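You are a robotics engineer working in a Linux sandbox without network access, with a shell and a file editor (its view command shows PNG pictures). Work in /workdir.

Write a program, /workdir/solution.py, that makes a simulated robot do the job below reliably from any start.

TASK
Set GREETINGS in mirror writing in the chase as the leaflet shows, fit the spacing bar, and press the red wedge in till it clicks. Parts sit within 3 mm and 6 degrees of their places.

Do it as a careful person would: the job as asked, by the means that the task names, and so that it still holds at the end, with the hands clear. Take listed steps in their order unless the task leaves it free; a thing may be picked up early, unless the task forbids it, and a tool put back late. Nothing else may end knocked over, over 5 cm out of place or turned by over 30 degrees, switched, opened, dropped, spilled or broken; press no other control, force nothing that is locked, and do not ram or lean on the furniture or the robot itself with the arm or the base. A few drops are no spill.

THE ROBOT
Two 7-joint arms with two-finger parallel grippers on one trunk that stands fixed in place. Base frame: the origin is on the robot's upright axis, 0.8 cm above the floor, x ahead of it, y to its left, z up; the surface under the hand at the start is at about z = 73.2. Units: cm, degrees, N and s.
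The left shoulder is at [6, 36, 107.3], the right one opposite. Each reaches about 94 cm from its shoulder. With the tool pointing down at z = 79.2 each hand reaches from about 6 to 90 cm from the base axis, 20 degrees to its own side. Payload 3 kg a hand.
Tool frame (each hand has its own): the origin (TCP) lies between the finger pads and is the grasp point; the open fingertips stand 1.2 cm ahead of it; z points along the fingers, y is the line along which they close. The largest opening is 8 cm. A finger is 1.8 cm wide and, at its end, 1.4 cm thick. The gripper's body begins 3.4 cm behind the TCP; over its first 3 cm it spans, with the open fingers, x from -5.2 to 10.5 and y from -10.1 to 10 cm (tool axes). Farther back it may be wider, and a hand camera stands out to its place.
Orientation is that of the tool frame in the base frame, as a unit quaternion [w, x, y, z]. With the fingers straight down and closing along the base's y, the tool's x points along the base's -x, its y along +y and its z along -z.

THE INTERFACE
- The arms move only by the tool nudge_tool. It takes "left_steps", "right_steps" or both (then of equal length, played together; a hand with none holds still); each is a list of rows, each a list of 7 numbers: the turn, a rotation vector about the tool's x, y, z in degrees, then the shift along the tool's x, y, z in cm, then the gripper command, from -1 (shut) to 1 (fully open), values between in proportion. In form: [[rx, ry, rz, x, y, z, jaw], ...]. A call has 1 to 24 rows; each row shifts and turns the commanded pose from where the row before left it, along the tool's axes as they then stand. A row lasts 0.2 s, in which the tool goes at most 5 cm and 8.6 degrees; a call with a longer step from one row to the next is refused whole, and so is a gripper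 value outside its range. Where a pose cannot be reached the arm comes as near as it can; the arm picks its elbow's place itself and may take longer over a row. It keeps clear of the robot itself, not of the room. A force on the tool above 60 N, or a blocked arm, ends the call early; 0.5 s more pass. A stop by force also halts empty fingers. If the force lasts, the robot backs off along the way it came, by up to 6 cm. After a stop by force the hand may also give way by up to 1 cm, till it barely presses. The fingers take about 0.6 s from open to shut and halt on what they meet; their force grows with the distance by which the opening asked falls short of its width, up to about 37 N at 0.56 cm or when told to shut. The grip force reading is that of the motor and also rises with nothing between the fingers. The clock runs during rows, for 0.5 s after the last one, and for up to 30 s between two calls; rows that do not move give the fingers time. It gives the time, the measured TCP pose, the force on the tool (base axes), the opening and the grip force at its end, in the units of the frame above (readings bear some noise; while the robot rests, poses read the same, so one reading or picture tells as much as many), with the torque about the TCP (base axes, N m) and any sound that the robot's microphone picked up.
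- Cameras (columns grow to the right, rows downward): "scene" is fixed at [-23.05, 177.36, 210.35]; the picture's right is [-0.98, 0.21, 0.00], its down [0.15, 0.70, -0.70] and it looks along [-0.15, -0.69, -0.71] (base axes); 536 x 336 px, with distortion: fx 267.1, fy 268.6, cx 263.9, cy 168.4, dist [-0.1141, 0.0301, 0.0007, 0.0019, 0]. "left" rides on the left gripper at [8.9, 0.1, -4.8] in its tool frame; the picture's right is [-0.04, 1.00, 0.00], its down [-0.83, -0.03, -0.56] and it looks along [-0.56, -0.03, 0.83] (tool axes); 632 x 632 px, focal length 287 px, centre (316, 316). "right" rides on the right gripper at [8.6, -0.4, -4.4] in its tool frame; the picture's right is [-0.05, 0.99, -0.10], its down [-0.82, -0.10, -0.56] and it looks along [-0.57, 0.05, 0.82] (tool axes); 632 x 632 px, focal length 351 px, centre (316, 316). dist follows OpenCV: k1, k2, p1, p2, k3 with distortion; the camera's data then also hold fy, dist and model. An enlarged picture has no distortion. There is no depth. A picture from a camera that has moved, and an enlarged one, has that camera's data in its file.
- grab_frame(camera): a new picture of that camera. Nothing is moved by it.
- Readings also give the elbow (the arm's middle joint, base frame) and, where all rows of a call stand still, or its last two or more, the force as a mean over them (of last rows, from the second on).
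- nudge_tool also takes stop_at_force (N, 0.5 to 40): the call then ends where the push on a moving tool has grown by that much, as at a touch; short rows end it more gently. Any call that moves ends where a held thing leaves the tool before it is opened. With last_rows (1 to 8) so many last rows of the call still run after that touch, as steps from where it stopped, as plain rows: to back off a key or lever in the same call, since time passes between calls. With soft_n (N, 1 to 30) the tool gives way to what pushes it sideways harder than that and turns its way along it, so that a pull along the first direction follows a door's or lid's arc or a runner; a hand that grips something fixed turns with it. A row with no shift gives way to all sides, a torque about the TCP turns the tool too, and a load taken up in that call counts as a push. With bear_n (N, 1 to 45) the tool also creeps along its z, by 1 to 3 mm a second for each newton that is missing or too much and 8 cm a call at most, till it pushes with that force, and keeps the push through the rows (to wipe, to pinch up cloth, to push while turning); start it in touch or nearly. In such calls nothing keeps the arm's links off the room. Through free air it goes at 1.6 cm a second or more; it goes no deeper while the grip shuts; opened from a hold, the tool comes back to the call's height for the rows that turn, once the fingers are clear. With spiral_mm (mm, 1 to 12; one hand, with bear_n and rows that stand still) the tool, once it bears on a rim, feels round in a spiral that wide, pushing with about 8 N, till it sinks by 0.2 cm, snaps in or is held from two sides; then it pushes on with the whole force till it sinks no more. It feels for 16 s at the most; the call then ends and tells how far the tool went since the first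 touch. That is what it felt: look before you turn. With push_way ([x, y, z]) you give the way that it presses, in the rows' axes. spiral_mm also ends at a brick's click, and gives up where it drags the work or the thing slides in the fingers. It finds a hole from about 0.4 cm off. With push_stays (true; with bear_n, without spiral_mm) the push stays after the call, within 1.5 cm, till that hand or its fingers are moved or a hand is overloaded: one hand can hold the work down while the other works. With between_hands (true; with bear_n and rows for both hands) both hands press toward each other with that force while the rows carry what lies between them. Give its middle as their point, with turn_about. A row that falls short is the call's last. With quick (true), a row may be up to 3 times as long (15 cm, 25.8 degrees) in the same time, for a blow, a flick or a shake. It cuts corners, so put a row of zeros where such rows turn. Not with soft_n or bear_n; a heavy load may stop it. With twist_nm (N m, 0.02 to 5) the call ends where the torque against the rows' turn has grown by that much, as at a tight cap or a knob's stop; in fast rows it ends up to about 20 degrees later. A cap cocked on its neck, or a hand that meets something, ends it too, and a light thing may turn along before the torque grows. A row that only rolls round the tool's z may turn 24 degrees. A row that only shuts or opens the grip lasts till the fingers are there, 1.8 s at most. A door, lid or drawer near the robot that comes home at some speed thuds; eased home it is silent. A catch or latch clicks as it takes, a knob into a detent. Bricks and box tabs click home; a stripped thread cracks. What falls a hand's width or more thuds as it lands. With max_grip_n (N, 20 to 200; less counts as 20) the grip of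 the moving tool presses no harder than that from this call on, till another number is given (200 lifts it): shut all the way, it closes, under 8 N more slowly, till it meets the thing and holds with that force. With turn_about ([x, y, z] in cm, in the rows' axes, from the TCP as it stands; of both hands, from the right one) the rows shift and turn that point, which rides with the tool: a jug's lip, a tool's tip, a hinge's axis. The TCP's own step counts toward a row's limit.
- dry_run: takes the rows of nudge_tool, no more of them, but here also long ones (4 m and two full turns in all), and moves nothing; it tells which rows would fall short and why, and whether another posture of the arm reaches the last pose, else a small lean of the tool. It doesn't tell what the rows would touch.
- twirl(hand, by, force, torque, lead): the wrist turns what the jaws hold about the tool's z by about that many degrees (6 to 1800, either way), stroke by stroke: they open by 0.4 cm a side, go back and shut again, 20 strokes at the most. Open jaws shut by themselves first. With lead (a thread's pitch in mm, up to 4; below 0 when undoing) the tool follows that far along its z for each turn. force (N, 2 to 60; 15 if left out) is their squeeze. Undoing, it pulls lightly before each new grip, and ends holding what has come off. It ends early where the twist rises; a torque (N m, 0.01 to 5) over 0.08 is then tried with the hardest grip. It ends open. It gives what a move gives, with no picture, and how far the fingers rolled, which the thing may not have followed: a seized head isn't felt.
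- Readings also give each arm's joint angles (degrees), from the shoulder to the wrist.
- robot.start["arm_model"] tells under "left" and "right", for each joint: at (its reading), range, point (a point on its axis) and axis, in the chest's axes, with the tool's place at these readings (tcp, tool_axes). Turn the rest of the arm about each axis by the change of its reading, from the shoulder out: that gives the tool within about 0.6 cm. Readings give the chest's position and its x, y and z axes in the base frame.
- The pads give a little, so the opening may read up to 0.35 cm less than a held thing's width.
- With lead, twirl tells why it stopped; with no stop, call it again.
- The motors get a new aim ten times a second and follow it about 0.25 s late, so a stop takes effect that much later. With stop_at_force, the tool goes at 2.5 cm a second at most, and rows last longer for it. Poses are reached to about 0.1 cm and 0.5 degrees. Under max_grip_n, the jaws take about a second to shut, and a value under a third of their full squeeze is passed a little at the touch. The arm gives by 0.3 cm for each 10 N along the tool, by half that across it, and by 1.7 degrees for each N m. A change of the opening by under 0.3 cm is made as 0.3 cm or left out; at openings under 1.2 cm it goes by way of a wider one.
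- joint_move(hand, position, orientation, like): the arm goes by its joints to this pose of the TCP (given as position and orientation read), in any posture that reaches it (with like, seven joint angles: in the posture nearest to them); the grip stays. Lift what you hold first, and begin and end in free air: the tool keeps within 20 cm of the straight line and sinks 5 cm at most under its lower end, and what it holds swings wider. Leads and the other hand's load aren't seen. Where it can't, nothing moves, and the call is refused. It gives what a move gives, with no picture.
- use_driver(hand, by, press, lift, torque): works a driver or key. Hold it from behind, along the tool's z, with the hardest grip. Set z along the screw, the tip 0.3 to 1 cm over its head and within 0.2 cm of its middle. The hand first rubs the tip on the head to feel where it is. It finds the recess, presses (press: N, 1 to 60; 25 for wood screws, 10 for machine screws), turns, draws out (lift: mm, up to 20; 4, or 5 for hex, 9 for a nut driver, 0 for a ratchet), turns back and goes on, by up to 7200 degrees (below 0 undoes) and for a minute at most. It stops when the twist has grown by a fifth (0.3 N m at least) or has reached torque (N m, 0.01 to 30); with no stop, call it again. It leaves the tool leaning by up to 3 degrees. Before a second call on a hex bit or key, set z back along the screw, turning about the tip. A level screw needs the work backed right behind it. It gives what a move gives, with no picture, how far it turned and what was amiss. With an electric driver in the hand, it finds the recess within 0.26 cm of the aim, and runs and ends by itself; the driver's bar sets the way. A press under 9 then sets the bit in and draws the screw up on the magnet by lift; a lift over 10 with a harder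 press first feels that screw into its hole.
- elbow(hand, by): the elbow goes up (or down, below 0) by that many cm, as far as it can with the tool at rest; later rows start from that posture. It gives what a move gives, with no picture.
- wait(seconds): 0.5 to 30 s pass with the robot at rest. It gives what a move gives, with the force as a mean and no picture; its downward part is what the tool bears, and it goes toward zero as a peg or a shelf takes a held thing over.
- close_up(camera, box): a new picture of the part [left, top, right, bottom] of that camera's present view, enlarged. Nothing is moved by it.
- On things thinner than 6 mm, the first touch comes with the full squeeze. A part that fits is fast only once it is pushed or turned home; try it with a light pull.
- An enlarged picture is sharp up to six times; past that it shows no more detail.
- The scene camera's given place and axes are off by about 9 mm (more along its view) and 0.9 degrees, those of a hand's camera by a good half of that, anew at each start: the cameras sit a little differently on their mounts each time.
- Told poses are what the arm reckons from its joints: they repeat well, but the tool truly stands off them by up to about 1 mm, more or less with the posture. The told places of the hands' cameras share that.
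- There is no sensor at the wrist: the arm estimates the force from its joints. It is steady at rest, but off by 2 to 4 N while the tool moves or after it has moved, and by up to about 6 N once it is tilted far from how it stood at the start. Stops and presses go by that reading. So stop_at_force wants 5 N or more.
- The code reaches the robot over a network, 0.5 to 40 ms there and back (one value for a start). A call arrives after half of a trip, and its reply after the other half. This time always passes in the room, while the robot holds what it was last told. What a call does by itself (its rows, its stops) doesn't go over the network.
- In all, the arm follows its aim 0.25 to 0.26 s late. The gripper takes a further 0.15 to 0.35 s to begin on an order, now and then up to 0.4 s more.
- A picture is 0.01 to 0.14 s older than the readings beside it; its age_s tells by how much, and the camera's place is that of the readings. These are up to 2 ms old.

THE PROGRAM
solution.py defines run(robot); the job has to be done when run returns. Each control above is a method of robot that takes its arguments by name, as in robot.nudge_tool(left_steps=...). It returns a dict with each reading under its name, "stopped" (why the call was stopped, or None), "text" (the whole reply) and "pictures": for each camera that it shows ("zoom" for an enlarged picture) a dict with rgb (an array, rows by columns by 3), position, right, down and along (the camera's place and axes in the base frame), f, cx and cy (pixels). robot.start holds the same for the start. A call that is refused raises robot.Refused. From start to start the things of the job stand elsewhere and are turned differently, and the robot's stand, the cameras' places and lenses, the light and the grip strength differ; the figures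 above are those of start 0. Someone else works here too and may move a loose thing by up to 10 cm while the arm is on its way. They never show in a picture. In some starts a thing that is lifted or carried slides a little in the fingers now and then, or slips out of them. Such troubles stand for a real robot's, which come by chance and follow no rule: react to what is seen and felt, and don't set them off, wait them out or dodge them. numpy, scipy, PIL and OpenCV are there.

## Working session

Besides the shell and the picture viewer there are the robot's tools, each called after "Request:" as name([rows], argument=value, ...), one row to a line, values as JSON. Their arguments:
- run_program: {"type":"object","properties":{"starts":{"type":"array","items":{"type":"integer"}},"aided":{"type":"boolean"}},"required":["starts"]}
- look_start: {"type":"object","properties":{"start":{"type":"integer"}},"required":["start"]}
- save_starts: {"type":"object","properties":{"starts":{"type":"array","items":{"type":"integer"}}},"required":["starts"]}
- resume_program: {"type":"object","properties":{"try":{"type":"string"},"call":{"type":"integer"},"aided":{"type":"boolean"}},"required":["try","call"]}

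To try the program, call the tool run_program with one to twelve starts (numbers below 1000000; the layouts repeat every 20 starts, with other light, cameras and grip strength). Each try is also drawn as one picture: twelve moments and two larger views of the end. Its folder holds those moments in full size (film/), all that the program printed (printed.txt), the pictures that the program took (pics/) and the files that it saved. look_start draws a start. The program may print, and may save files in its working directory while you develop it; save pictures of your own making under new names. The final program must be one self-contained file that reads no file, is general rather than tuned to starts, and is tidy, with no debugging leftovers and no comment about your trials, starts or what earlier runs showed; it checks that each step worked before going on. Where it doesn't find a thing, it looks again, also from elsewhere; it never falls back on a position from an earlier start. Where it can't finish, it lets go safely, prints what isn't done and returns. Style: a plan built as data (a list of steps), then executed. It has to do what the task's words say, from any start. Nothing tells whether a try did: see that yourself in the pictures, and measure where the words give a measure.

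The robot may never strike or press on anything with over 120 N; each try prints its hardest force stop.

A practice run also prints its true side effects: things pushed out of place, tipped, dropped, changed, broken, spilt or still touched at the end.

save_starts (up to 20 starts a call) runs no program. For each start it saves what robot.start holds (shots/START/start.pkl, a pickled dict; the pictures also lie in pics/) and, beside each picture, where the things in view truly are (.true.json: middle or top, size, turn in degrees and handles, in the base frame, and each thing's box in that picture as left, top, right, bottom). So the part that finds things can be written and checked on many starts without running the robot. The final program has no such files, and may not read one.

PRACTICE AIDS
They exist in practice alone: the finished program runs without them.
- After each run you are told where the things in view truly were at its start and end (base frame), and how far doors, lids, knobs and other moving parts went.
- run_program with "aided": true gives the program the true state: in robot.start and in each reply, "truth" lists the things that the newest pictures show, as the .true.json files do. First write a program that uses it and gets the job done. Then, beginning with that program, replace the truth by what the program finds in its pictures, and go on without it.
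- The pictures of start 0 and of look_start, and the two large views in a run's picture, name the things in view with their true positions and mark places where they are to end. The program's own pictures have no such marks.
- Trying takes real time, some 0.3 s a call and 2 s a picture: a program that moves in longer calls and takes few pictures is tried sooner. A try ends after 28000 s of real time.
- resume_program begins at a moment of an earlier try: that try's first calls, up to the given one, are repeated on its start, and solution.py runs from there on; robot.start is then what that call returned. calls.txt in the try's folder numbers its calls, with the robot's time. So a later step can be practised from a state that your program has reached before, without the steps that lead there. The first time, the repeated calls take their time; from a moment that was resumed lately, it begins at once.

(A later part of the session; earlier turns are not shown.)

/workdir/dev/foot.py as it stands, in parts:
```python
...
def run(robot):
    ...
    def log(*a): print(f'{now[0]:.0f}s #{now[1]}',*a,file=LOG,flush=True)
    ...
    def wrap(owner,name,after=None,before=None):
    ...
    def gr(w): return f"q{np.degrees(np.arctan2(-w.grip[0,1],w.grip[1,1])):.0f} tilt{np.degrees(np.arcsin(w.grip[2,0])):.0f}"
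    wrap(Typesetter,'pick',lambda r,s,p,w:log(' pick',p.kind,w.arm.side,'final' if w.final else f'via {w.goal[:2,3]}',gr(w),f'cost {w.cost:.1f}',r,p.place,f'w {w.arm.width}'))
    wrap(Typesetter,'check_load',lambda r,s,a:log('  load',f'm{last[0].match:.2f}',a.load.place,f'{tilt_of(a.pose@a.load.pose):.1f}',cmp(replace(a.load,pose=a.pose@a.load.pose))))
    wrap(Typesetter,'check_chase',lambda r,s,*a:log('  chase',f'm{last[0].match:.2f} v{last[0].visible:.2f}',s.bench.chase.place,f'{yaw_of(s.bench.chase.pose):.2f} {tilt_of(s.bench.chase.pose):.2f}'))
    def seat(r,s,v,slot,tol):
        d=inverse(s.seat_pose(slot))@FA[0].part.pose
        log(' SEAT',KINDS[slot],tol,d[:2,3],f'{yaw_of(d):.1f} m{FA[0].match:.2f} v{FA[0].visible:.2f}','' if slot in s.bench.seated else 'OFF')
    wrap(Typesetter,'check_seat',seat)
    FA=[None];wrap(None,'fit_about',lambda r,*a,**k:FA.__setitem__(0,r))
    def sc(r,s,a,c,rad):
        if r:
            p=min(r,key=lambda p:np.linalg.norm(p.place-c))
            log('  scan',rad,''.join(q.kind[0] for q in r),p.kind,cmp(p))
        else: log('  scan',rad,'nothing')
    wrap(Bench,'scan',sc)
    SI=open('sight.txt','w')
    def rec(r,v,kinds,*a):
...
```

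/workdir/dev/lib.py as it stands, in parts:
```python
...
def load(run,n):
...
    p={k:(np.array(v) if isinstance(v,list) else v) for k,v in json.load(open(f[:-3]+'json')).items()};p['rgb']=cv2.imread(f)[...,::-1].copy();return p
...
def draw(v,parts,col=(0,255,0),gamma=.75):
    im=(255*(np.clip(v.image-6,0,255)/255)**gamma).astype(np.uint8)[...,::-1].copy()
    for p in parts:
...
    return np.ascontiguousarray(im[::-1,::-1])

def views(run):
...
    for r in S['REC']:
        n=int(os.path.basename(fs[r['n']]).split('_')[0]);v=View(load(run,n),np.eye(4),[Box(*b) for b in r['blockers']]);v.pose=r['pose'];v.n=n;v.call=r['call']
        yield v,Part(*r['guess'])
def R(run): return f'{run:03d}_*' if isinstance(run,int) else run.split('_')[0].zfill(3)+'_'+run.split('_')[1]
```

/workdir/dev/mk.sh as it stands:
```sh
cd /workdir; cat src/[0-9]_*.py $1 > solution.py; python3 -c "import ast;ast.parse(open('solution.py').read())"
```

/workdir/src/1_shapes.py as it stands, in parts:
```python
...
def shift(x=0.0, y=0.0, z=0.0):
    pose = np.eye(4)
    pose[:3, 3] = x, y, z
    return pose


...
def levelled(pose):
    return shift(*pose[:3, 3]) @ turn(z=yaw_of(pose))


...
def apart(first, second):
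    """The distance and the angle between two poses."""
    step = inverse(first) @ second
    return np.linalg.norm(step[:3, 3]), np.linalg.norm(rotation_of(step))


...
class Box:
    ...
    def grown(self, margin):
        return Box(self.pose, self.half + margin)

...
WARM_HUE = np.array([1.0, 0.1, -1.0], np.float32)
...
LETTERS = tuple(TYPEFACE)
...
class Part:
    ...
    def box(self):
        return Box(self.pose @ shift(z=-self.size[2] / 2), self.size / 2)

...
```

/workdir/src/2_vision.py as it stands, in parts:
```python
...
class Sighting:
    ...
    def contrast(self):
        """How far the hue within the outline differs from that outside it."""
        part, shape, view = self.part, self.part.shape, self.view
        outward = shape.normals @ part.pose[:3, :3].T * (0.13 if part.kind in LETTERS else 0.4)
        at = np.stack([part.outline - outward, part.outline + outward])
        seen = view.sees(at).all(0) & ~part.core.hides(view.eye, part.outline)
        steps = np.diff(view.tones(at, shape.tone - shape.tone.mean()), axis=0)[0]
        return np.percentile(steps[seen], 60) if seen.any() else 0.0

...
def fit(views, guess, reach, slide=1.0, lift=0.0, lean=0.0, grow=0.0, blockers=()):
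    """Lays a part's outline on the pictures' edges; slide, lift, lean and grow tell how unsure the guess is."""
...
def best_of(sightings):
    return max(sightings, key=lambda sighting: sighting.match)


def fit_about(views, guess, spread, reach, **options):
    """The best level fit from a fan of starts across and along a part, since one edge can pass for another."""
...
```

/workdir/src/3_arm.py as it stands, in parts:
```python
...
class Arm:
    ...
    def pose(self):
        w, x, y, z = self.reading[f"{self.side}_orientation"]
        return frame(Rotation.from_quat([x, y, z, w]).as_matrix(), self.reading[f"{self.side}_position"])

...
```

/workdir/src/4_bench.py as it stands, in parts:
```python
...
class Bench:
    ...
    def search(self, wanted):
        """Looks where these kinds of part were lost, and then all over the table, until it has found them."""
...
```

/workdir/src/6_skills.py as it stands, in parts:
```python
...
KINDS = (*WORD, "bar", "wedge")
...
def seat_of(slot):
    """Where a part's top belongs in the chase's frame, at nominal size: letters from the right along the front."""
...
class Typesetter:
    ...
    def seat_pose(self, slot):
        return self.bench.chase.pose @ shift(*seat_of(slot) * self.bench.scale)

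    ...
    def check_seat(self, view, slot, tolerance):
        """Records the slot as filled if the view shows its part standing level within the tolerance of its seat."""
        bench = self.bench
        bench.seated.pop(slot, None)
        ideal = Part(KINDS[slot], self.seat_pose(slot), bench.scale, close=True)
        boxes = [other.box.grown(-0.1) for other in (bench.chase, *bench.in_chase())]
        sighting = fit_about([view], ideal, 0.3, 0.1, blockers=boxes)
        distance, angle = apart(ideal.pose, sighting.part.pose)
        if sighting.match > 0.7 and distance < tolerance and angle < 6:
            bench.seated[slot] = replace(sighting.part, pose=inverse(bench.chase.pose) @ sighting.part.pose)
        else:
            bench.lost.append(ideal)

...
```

```bash
cd /workdir && cat dev/lib.py; ls runs/016_start11/pics | tail -50 | head -30; grep -n "#321" runs/016_start11/log.txt; python3 - <<'E'
import pickle
s=pickle.load(open('runs/016_start11/state.pkl','rb'))
print([(r['n'],r['call'],r['guess'][0]) for r in s['REC'] if r['call']>300])
E
```

```text
import glob,pickle,sys,time
exec(compile(''.join(open(f).read() for f in sorted(glob.glob('/workdir/src/[0-9]_*.py'))),'src','exec'))
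np.set_printoptions(precision=3,suppress=True,linewidth=170)
import json,os
def load(run,n):
    f=glob.glob(f'/workdir/runs/{R(run)}/pics/{n:03d}_*.png')[0]
    p={k:(np.array(v) if isinstance(v,list) else v) for k,v in json.load(open(f[:-3]+'json')).items()};p['rgb']=cv2.imread(f)[...,::-1].copy();return p
def state(run): return pickle.load(open(glob.glob(f'/workdir/runs/{R(run)}/state.pkl')[0],'rb'))
def draw(v,parts,col=(0,255,0),gamma=.75):
    im=(255*(np.clip(v.image-6,0,255)/255)**gamma).astype(np.uint8)[...,::-1].copy()
    for p in parts:
        for u,s in zip(v.pixels(p.outline),v.sees(p.outline,[p.box.grown(-.01)])):
            if s: cv2.circle(im,(int(round(u[0])),int(round(u[1]))),0,col if s else (255,0,0),-1)
    return np.ascontiguousarray(im[::-1,::-1])

def views(run):
    S=state(run);fs=[f for f in sorted(glob.glob(f'/workdir/runs/{R(run)}/pics/*.png'),key=lambda f:int(os.path.basename(f).split('_')[0])) if not os.path.basename(f).startswith('000')]
    for r in S['REC']:
        n=int(os.path.basename(fs[r['n']]).split('_')[0]);v=View(load(run,n),np.eye(4),[Box(*b) for b in r['blockers']]);v.pose=r['pose'];v.n=n;v.call=r['call']
        yield v,Part(*r['guess'])
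def R(run): return f'{run:03d}_*' if isinstance(run,int) else run.split('_')[0].zfill(3)+'_'+run.split('_')[1]
390_right.json
390_right.png
392_right.json
392_right.png
393_zoom.json
393_zoom.png
395_zoom.json
395_zoom.png
398_right.json
398_right.png
401_right.json
401_right.png
402_zoom.json
402_zoom.png
405_right.json
405_right.png
407_right.json
407_right.png
408_zoom.json
408_zoom.png
411_right.json
411_right.png
413_right.json
413_right.png
414_zoom.json
414_zoom.png
417_right.json
417_right.png
419_right.json
419_right.png
104:441s #321  SEAT G 0.3 [ 0.   -0.02] -0.1 m0.85 v0.67 
105:441s #321  SEAT R 0.3 [ 0.03 -0.03] 0.0 m0.82 v0.69 
106:441s #321  SEAT E 0.3 [-0.01 -0.03] -0.0 m0.72 v0.68 
107:441s #321  SEAT E 0.3 [ 0.04 -0.03] 0.1 m0.76 v0.68 
108:441s #321  SEAT T 0.3 [0.11 0.03] 2.3 m0.63 v0.76 OFF
109:441s #321  SEAT I 0.3 [ 0.08 -0.03] -0.4 m0.82 v0.59 
110:441s #321  SEAT N 0.3 [ 0.1  -0.03] 0.1 m0.83 v0.70 
111:441s #321  SEAT G 0.3 [ 0.12 -0.02] -0.1 m0.80 v0.67 
112:441s #321  SEAT S 0.3 [ 0.05 -0.01] -0.3 m0.85 v0.65 
113:441s #321    barfit 1 m0.93 v1.00 truth err [-0.06  0.03  0.01] -0.6 tilt 0
114:441s #321  SEAT bar 0.3 [ 0.01 -0.05] 0.1 m0.93 v1.00 
115:441s #321  SEAT wedge 0.3 [-0.05  0.01] -0.1 m0.89 v0.87 
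116:441s #321 TROUBLE out of place: T
[(75, 306, 'chase'), (76, 307, 'wedge'), (77, 309, 'chase'), (78, 320, 'chase'), (79, 321, 'G'), (80, 324, 'chase'), (81, 326, 'chase'), (82, 327, 'G'), (84, 332, 'chase'), (85, 334, 'chase'), (86, 335, 'G'), (87, 338, 'chase'), (88, 340, 'chase'), (89, 341, 'G'), (90, 344, 'chase'), (91, 346, 'chase'), (92, 347, 'G'), (93, 350, 'chase'), (94, 352, 'chase'), (95, 353, 'G'), (97, 358, 'chase'), (98, 360, 'chase'), (99, 361, 'G'), (100, 364, 'chase'), (101, 366, 'chase'), (102, 367, 'G'), (103, 370, 'chase'), (104, 372, 'chase'), (105, 373, 'G'), (106, 376, 'chase'), (107, 378, 'chase'), (108, 379, 'G'), (109, 382, 'chase'), (110, 384, 'chase'), (111, 385, 'G'), (112, 388, 'chase'), (113, 390, 'chase'), (114, 391, 'G'), (115, 394, 'chase'), (116, 396, 'chase'), (117, 397, 'G')]
```

```bash
cd /workdir && python3 - <<'E'
exec(open('dev/lib.py').read())
run='16_start11';S=state(run)
for v,g in views(run):
    if v.call==321:
        parts=[Part(KINDS[s],S['chase']@shift(*seat_of(s)*S['scale']),S['scale'],True) for s in range(11)]
        a=draw(v,[]);b=draw(v,parts)
        im=np.vstack([a[180:460],b[180:460]]);cv2.imwrite('out/a.png',cv2.resize(im,None,fx=2,fy=2,interpolation=cv2.INTER_CUBIC))
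        chase=Part('chase',S['chase'],S['scale'])
        for p in parts:
            boxes=[o.box.grown(-.1) for o in [chase]+parts if o is not p]
            r=[fit_about([v],replace(p,close=c),.3,.1,blockers=boxes) for c in (True,False)]
            print(p.kind,[(round(f.match,2),np.round(apart(p.pose,f.part.pose),2)) for f in r])
E
```

```text
G [(np.float64(0.85), array([0.03, 0.11])), (np.float64(0.83), array([0.03, 0.21]))]
R [(np.float64(0.83), array([0.04, 0.03])), (np.float64(0.92), array([0.04, 0.05]))]
E [(np.float64(0.72), array([0.06, 0.01])), (np.float64(0.71), array([0.04, 0.47]))]
E [(np.float64(0.76), array([0.05, 0.07])), (np.float64(0.76), array([0.03, 0.1 ]))]
T [(np.float64(0.74), array([0.07, 0.04])), (np.float64(0.81), array([0.07, 0.07]))]
I [(np.float64(0.82), array([0.07, 0.39])), (np.float64(0.83), array([0.07, 0.16]))]
N [(np.float64(0.83), array([0.09, 0.15])), (np.float64(0.85), array([0.08, 0.08]))]
G [(np.float64(0.8), array([0.09, 0.06])), (np.float64(0.92), array([0.09, 0.13]))]
S [(np.float64(0.86), array([0.03, 0.26])), (np.float64(0.95), array([0.03, 0.24]))]
bar [(np.float64(0.93), array([0.06, 0.15])), (np.float64(0.93), array([0.06, 0.15]))]
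wedge [(np.float64(0.89), array([0.08, 0.14])), (np.float64(0.86), array([0.12, 0.05]))]
```

View /workdir/out/a.png

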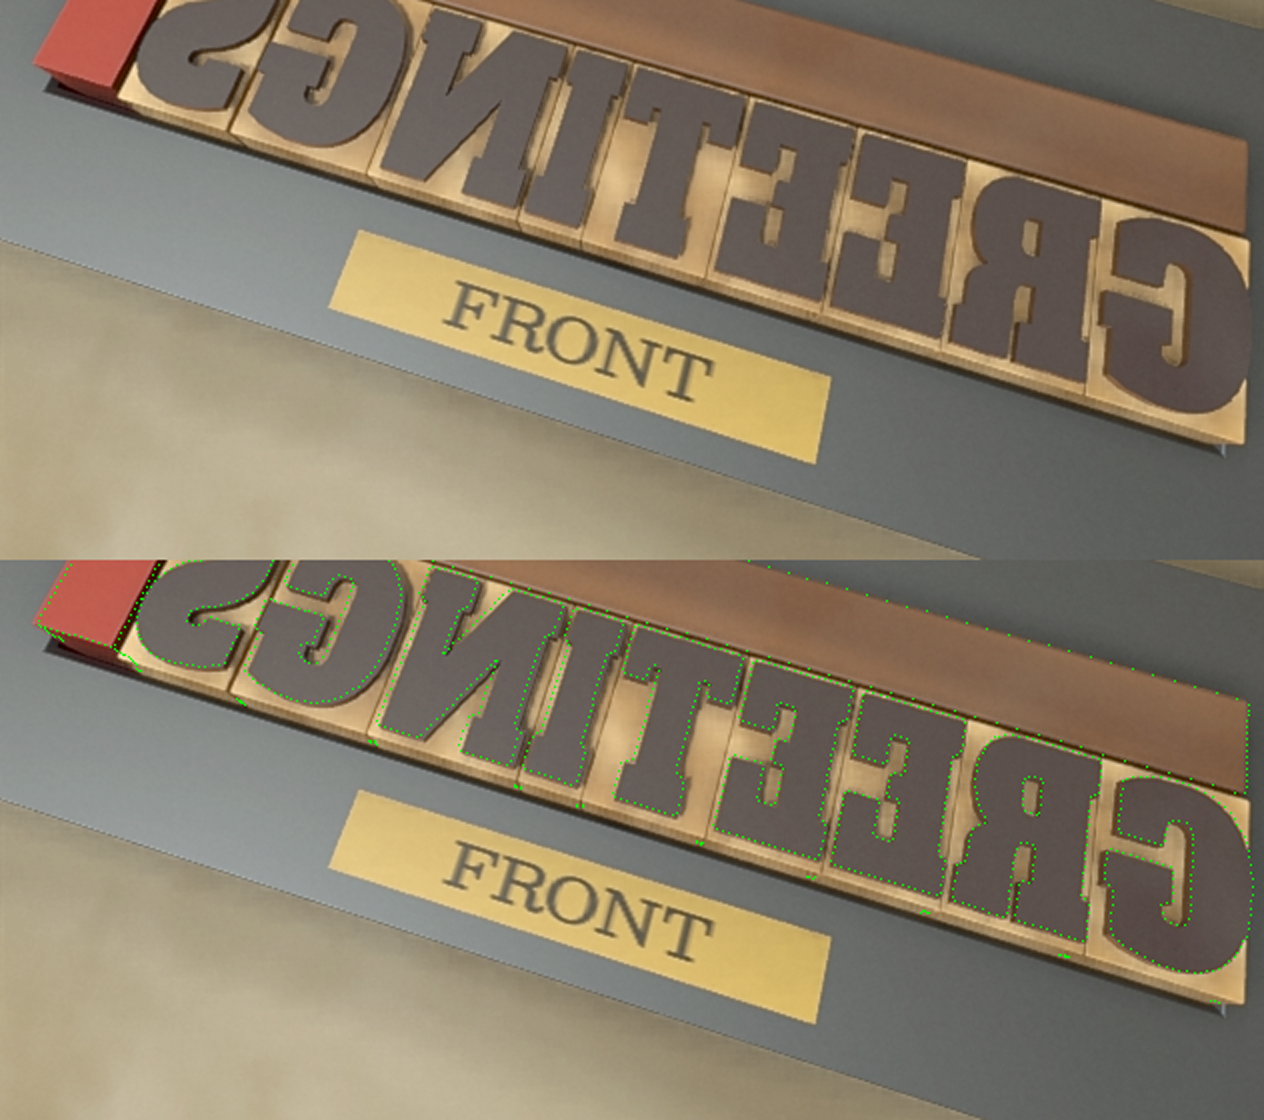

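```bash
cd /workdir && cat > dev/seattest.py <<'E'
exec(open('dev/lib.py').read())
for run in sys.argv[1:]:
    S=state(run);L=open(glob.glob(f'runs/{R(run)}/log.txt')[0]).read().split('\n')
    calls={}
    slot=None
    for l in L:
        m=re.search(r'== set letter (\d)',l)
        if m: slot=int(m[1])-1
        if '== fit the' in l: slot=9
        if '== put the red' in l: slot=10
        if '== check that' in l: slot=11
        if 'SEAT' in l: calls.setdefault(int(re.search(r'#(\d+)',l)[1]),[slot,0])[1]+=1
    chase=Part('chase',S['chase'],S['scale'])
    for v,g in views(run):
        if g.kind=='chase': cv,cg=v,g
        if v.call in calls and (calls[v.call][1]==1 or calls[v.call][0]==11):
            slot=calls[v.call][0]
            s0=slot if slot<11 else 0
            chase.pose=levelled(fit([cv],cg,.3,lift=.3,lean=.2).part.pose)
            parts=[Part(KINDS[s],chase.pose@shift(*seat_of(s)*S['scale']),S['scale'],True) for s in range(11)]
            out=[]
            for s in (range(11) if slot==11 else sorted({slot,min(slot+1,10),max(9,slot),10})):
                p=parts[s]
                boxes=[o.box.grown(-.1) for o in [chase]+parts[:slot+1] if o is not p]
                r=[fit_about([v],replace(p,close=c),.3,.1,blockers=boxes) for c in (True,False)]
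                if r[0].visible>.45: out.append(f"{'+' if s<=slot else '-'}{p.kind[0]} {r[0].match:.2f}/{r[1].match:.2f}"+(f" c{r[1].contrast:.2f}" if s!=9 else ''))
            print(run,slot,' | '.join(out))
E
python3 dev/seattest.py 16_start11 16_start0 16_start23
```

```text
16_start11 0 +G 0.93/0.78 c0.66 | -R 0.28/0.18 c0.01
16_start11 1 +R 0.92/0.96 c0.63 | -E 0.63/0.13 c0.00
16_start11 2 +E 0.90/0.95 c0.61 | -E 0.67/0.11 c-0.02
16_start11 3 +E 0.93/0.93 c0.64 | -T 0.65/0.11 c-0.03
16_start11 4 +T 0.95/0.95 c0.61 | -I 0.63/0.09 c-0.01
16_start11 5 +I 0.95/0.98 c0.64 | -N 0.61/0.16 c0.01
16_start11 6 +N 0.94/0.76 c0.75 | -G 0.24/0.10 c0.01
16_start11 7 +G 0.93/0.93 c0.63 | -S 0.61/0.09 c-0.00 | -w 0.66/0.05 c-0.01
16_start11 8 +S 0.92/0.86 c0.57 | -w 0.40/0.33 c-0.00
16_start11 9 +b 0.82/0.82
16_start11 10 +w 0.73/0.71 c0.61
16_start11 11 +G 0.85/0.83 c0.42 | +R 0.82/0.92 c0.48 | +E 0.72/0.72 c0.47 | +E 0.76/0.77 c0.47 | +T 0.63/0.81 c0.49 | +I 0.82/0.81 c0.48 | +N 0.83/0.85 c0.46 | +G 0.80/0.91 c0.47 | +S 0.85/0.95 c0.46 | +b 0.93/0.93 | +w 0.89/0.87 c0.61
16_start11 11 +G 0.84/0.84 c0.43 | +R 0.83/0.90 c0.49 | +E 0.71/0.74 c0.48 | +E 0.73/0.76 c0.48 | +T 0.74/0.82 c0.50 | +I 0.79/0.88 c0.49 | +N 0.81/0.82 c0.47 | +G 0.82/0.91 c0.47 | +S 0.85/0.94 c0.47 | +b 0.92/0.92 | +w 0.89/0.82 c0.61
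16_start0 0 +G 0.94/0.82 c0.51 | -R 0.31/0.21 c0.00
16_start0 1 +R 0.96/0.82 c0.71 | -E 0.28/0.17 c0.00
16_start0 2 +E 0.95/0.75 c0.75 | -E 0.29/0.20 c0.00
16_start0 3 +E 0.91/0.95 c0.57 | -T 0.49/0.18 c-0.01
16_start0 4 +T 0.95/0.95 c0.55 | -I 0.59/0.21 c-0.03
16_start0 5 +I 0.93/0.98 c0.55 | -N 0.43/0.13 c-0.01
16_start0 6 +N 0.94/0.93 c0.53 | -G 0.41/0.15 c-0.00
16_start0 7 +G 0.93/0.79 c0.49 | -S 0.51/0.29 c-0.00 | -w 0.45/0.34 c-0.00
16_start0 8 +S 0.97/0.97 c0.49 | -w 0.71/0.58 c0.09
16_start0 9 +b 0.92/0.92 | -w 0.46/0.45 c-0.00
16_start0 10 +w 0.77/0.79 c0.53
16_start0 11 +G 0.88/0.84 c0.40 | +R 0.76/0.93 c0.45 | +E 0.78/0.77 c0.42 | +E 0.79/0.80 c0.43 | +T 0.76/0.81 c0.44 | +I 0.92/0.78 c0.43 | +N 0.88/0.82 c0.44 | +G 0.87/0.84 c0.43 | +S 0.85/0.89 c0.46 | +b 0.95/0.95 | +w 0.93/0.87 c0.58
16_start23 0 +G 0.95/0.77 c0.69 | -R 0.32/0.13 c0.01
16_start23 1 +R 0.97/0.78 c0.81 | -E 0.23/0.09 c0.00
16_start23 2 +E 0.95/0.74 c0.79 | -E 0.26/0.11 c0.01
16_start23 3 +E 0.96/0.74 c0.76 | -T 0.24/0.06 c0.01
16_start23 4 +T 0.92/0.84 c0.76 | -I 0.28/0.09 c0.01
16_start23 5 +I 0.98/0.58 c-0.05 | -N 0.25/0.08 c0.01
16_start23 6 +N 0.97/0.78 c0.76 | -G 0.35/0.08 c0.01
16_start23 7 +G 0.95/0.77 c0.69 | -S 0.65/0.28 c0.02 | -w 0.44/0.34 c-0.00
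16_start23 8 +S 0.96/0.79 c0.63 | -w 0.43/0.33 c0.00
16_start23 9 +b 0.87/0.87
16_start23 10 +w 0.75/0.74 c0.66
16_start23 11 +G 0.94/0.88 c0.61 | +R 0.84/0.92 c0.55 | +E 0.88/0.90 c0.53 | +E 0.90/0.88 c0.49 | +T 0.79/0.92 c0.55 | +I 0.75/0.92 c0.56 | +N 0.78/0.94 c0.51 | +G 0.86/0.93 c0.50 | +S 0.84/0.89 c0.62 | +b 0.90/0.90 | +w 0.88/0.84 c0.83
```

```bash
cd /workdir && python3 - <<'E'
import re
def sub(f,a,b):
    s=open(f).read(); assert s.count(a)==1,(f,a,s.count(a)); open(f,'w').write(s.replace(a,b))
sub('src/2_vision.py','''        """How far the hue within the outline differs from that outside it."""
        part, shape, view = self.part, self.part.shape, self.view
        outward = shape.normals @ part.pose[:3, :3].T * (0.13 if part.kind in LETTERS else 0.4)
''','''        """How far the hue within the outline differs from that outside it; for the bar, from that of the chase."""
        part, view = replace(self.part, close=False), self.view
        tone = -WARM_HUE if part.kind == "bar" else part.shape.tone
        outward = part.shape.normals @ part.pose[:3, :3].T * (0.13 if part.kind in LETTERS else 0.4)
''')
sub('src/2_vision.py','shape.tone - shape.tone.mean()','tone - tone.mean()')
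sub('src/6_skills.py','''        ideal = Part(KINDS[slot], self.seat_pose(slot), bench.scale, close=True)
''','''        ideal = Part(KINDS[slot], self.seat_pose(slot), bench.scale)
''')
sub('src/6_skills.py','''        sighting = fit_about([view], ideal, 0.3, 0.1, blockers=boxes)
''','''        sighting = best_of(fit_about([view], replace(ideal, close=close), 0.3, 0.1, blockers=boxes)
                           for close in (True, False))
''')
sub('src/6_skills.py','if sighting.match > 0.7 and distance','if sighting.match > 0.6 and sighting.contrast > 0.2 and distance')
sub('dev/seattest.py','''(f" c{r[1].contrast:.2f}" if s!=9 else '')''','''f" c{best_of(r).contrast:.2f}"''')
sub('dev/seattest.py','r[0].visible>.45','r[0].visible>.25')
E
cat > dev/ed.py <<'E'
def sub(f,a,b):
    f=f if '/' in f else [g for g in __import__('glob').glob('/workdir/src/*.py') if f in g][0]
    s=open(f).read(); assert s.count(a)==1,(f,a,s.count(a)); open(f,'w').write(s.replace(a,b))
E
python3 dev/seattest.py 16_start11 16_start21 16_start23 | grep -o "[-+][bIw] [^|]*" | sort | tr '\n' '|'; sh dev/mk.sh dev/foot.py
```

```text
+I 0.75/0.92 c0.56 |+I 0.78/0.88 c0.43 |+I 0.79/0.88 c0.49 |+I 0.82/0.81 c0.48 |+I 0.95/0.98 c0.64 |+I 0.98/0.58 c-0.06 |+I 0.98/0.67 c-0.01 |+b 0.82/0.82 c0.63 |+b 0.86/0.86 c0.49 |+b 0.87/0.87 c0.59 |+b 0.90/0.90 c0.62 |+b 0.91/0.91 c0.47 |+b 0.92/0.92 c0.65 |+b 0.93/0.93 c0.64 |+w 0.73/0.71 c0.61|+w 0.75/0.74 c0.66|+w 0.80/0.87 c0.54|+w 0.88/0.84 c0.83|+w 0.89/0.82 c0.61|+w 0.89/0.87 c0.61|+w 0.92/0.87 c0.68|-I 0.28/0.09 c0.00 |-I 0.34/0.19 c-0.00 |-I 0.63/0.09 c-0.02|-b 0.48/0.48 c-0.00 |-b 0.56/0.56 c-0.03|-b 0.58/0.58 c-0.00 |-b 0.58/0.58 c-0.01|-b 0.58/0.58 c0.01 |-b 0.66/0.66 c-0.00|-b 0.68/0.68 c-0.01|-b 0.71/0.71 c-0.00|-b 0.71/0.71 c-0.01|-b 0.71/0.71 c0.01|-b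 0.72/0.72 c-0.01|-b 0.73/0.73 c-0.01|-b 0.73/0.73 c-0.02|-b 0.74/0.74 c-0.03|-b 0.77/0.77 c-0.02|-b 0.77/0.77 c-0.05|-b 0.77/0.77 c0.02 |-b 0.79/0.79 c-0.04|-b 0.79/0.79 c-0.04 |-b 0.81/0.81 c-0.04 |-b 0.81/0.81 c-0.07 |-b 0.84/0.84 c-0.02 |-b 0.85/0.85 c-0.01|-b 0.93/0.93 c-0.05 |-w 0.35/0.07 c0.00|-w 0.40/0.33 c-0.00|-w 0.43/0.33 c0.00|-w 0.44/0.34 c0.00|-w 0.62/0.32 c-0.01|-w 0.66/0.05 c-0.00|-w 0.71/0.40 c-0.00|-w 0.71/0.59 c-0.10|-w 0.76/0.57 c0.00|-w 0.78/0.92 c-0.01|-w 0.83/0.92 c0.01|-w 0.84/0.95 c0.01|
```

```bash
cd /workdir && python3 - <<'E'
exec(open('dev/ed.py').read())
sub('6_','''        if sighting.match > 0.6 and sighting.contrast > 0.2 and distance < tolerance and angle < 6:
''','''        legible = ideal.kind in LETTERS and sighting.match > 0.82
        if (legible or sighting.match > 0.6 and sighting.contrast > 0.2) and distance < tolerance and angle < 6:
''')
sub('/workdir/dev/foot.py',"FA=[None];wrap(None,'fit_about',lambda r,*a,**k:FA.__setitem__(0,r))","FA=[None];wrap(None,'best_of',lambda r,*a,**k:FA.__setitem__(0,r))")
sub('/workdir/dev/foot.py',"v{FA[0].visible:.2f}'","v{FA[0].visible:.2f} c{FA[0].contrast:.2f}'")
E
sh dev/mk.sh dev/foot.py
```

```text
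(no output)
```

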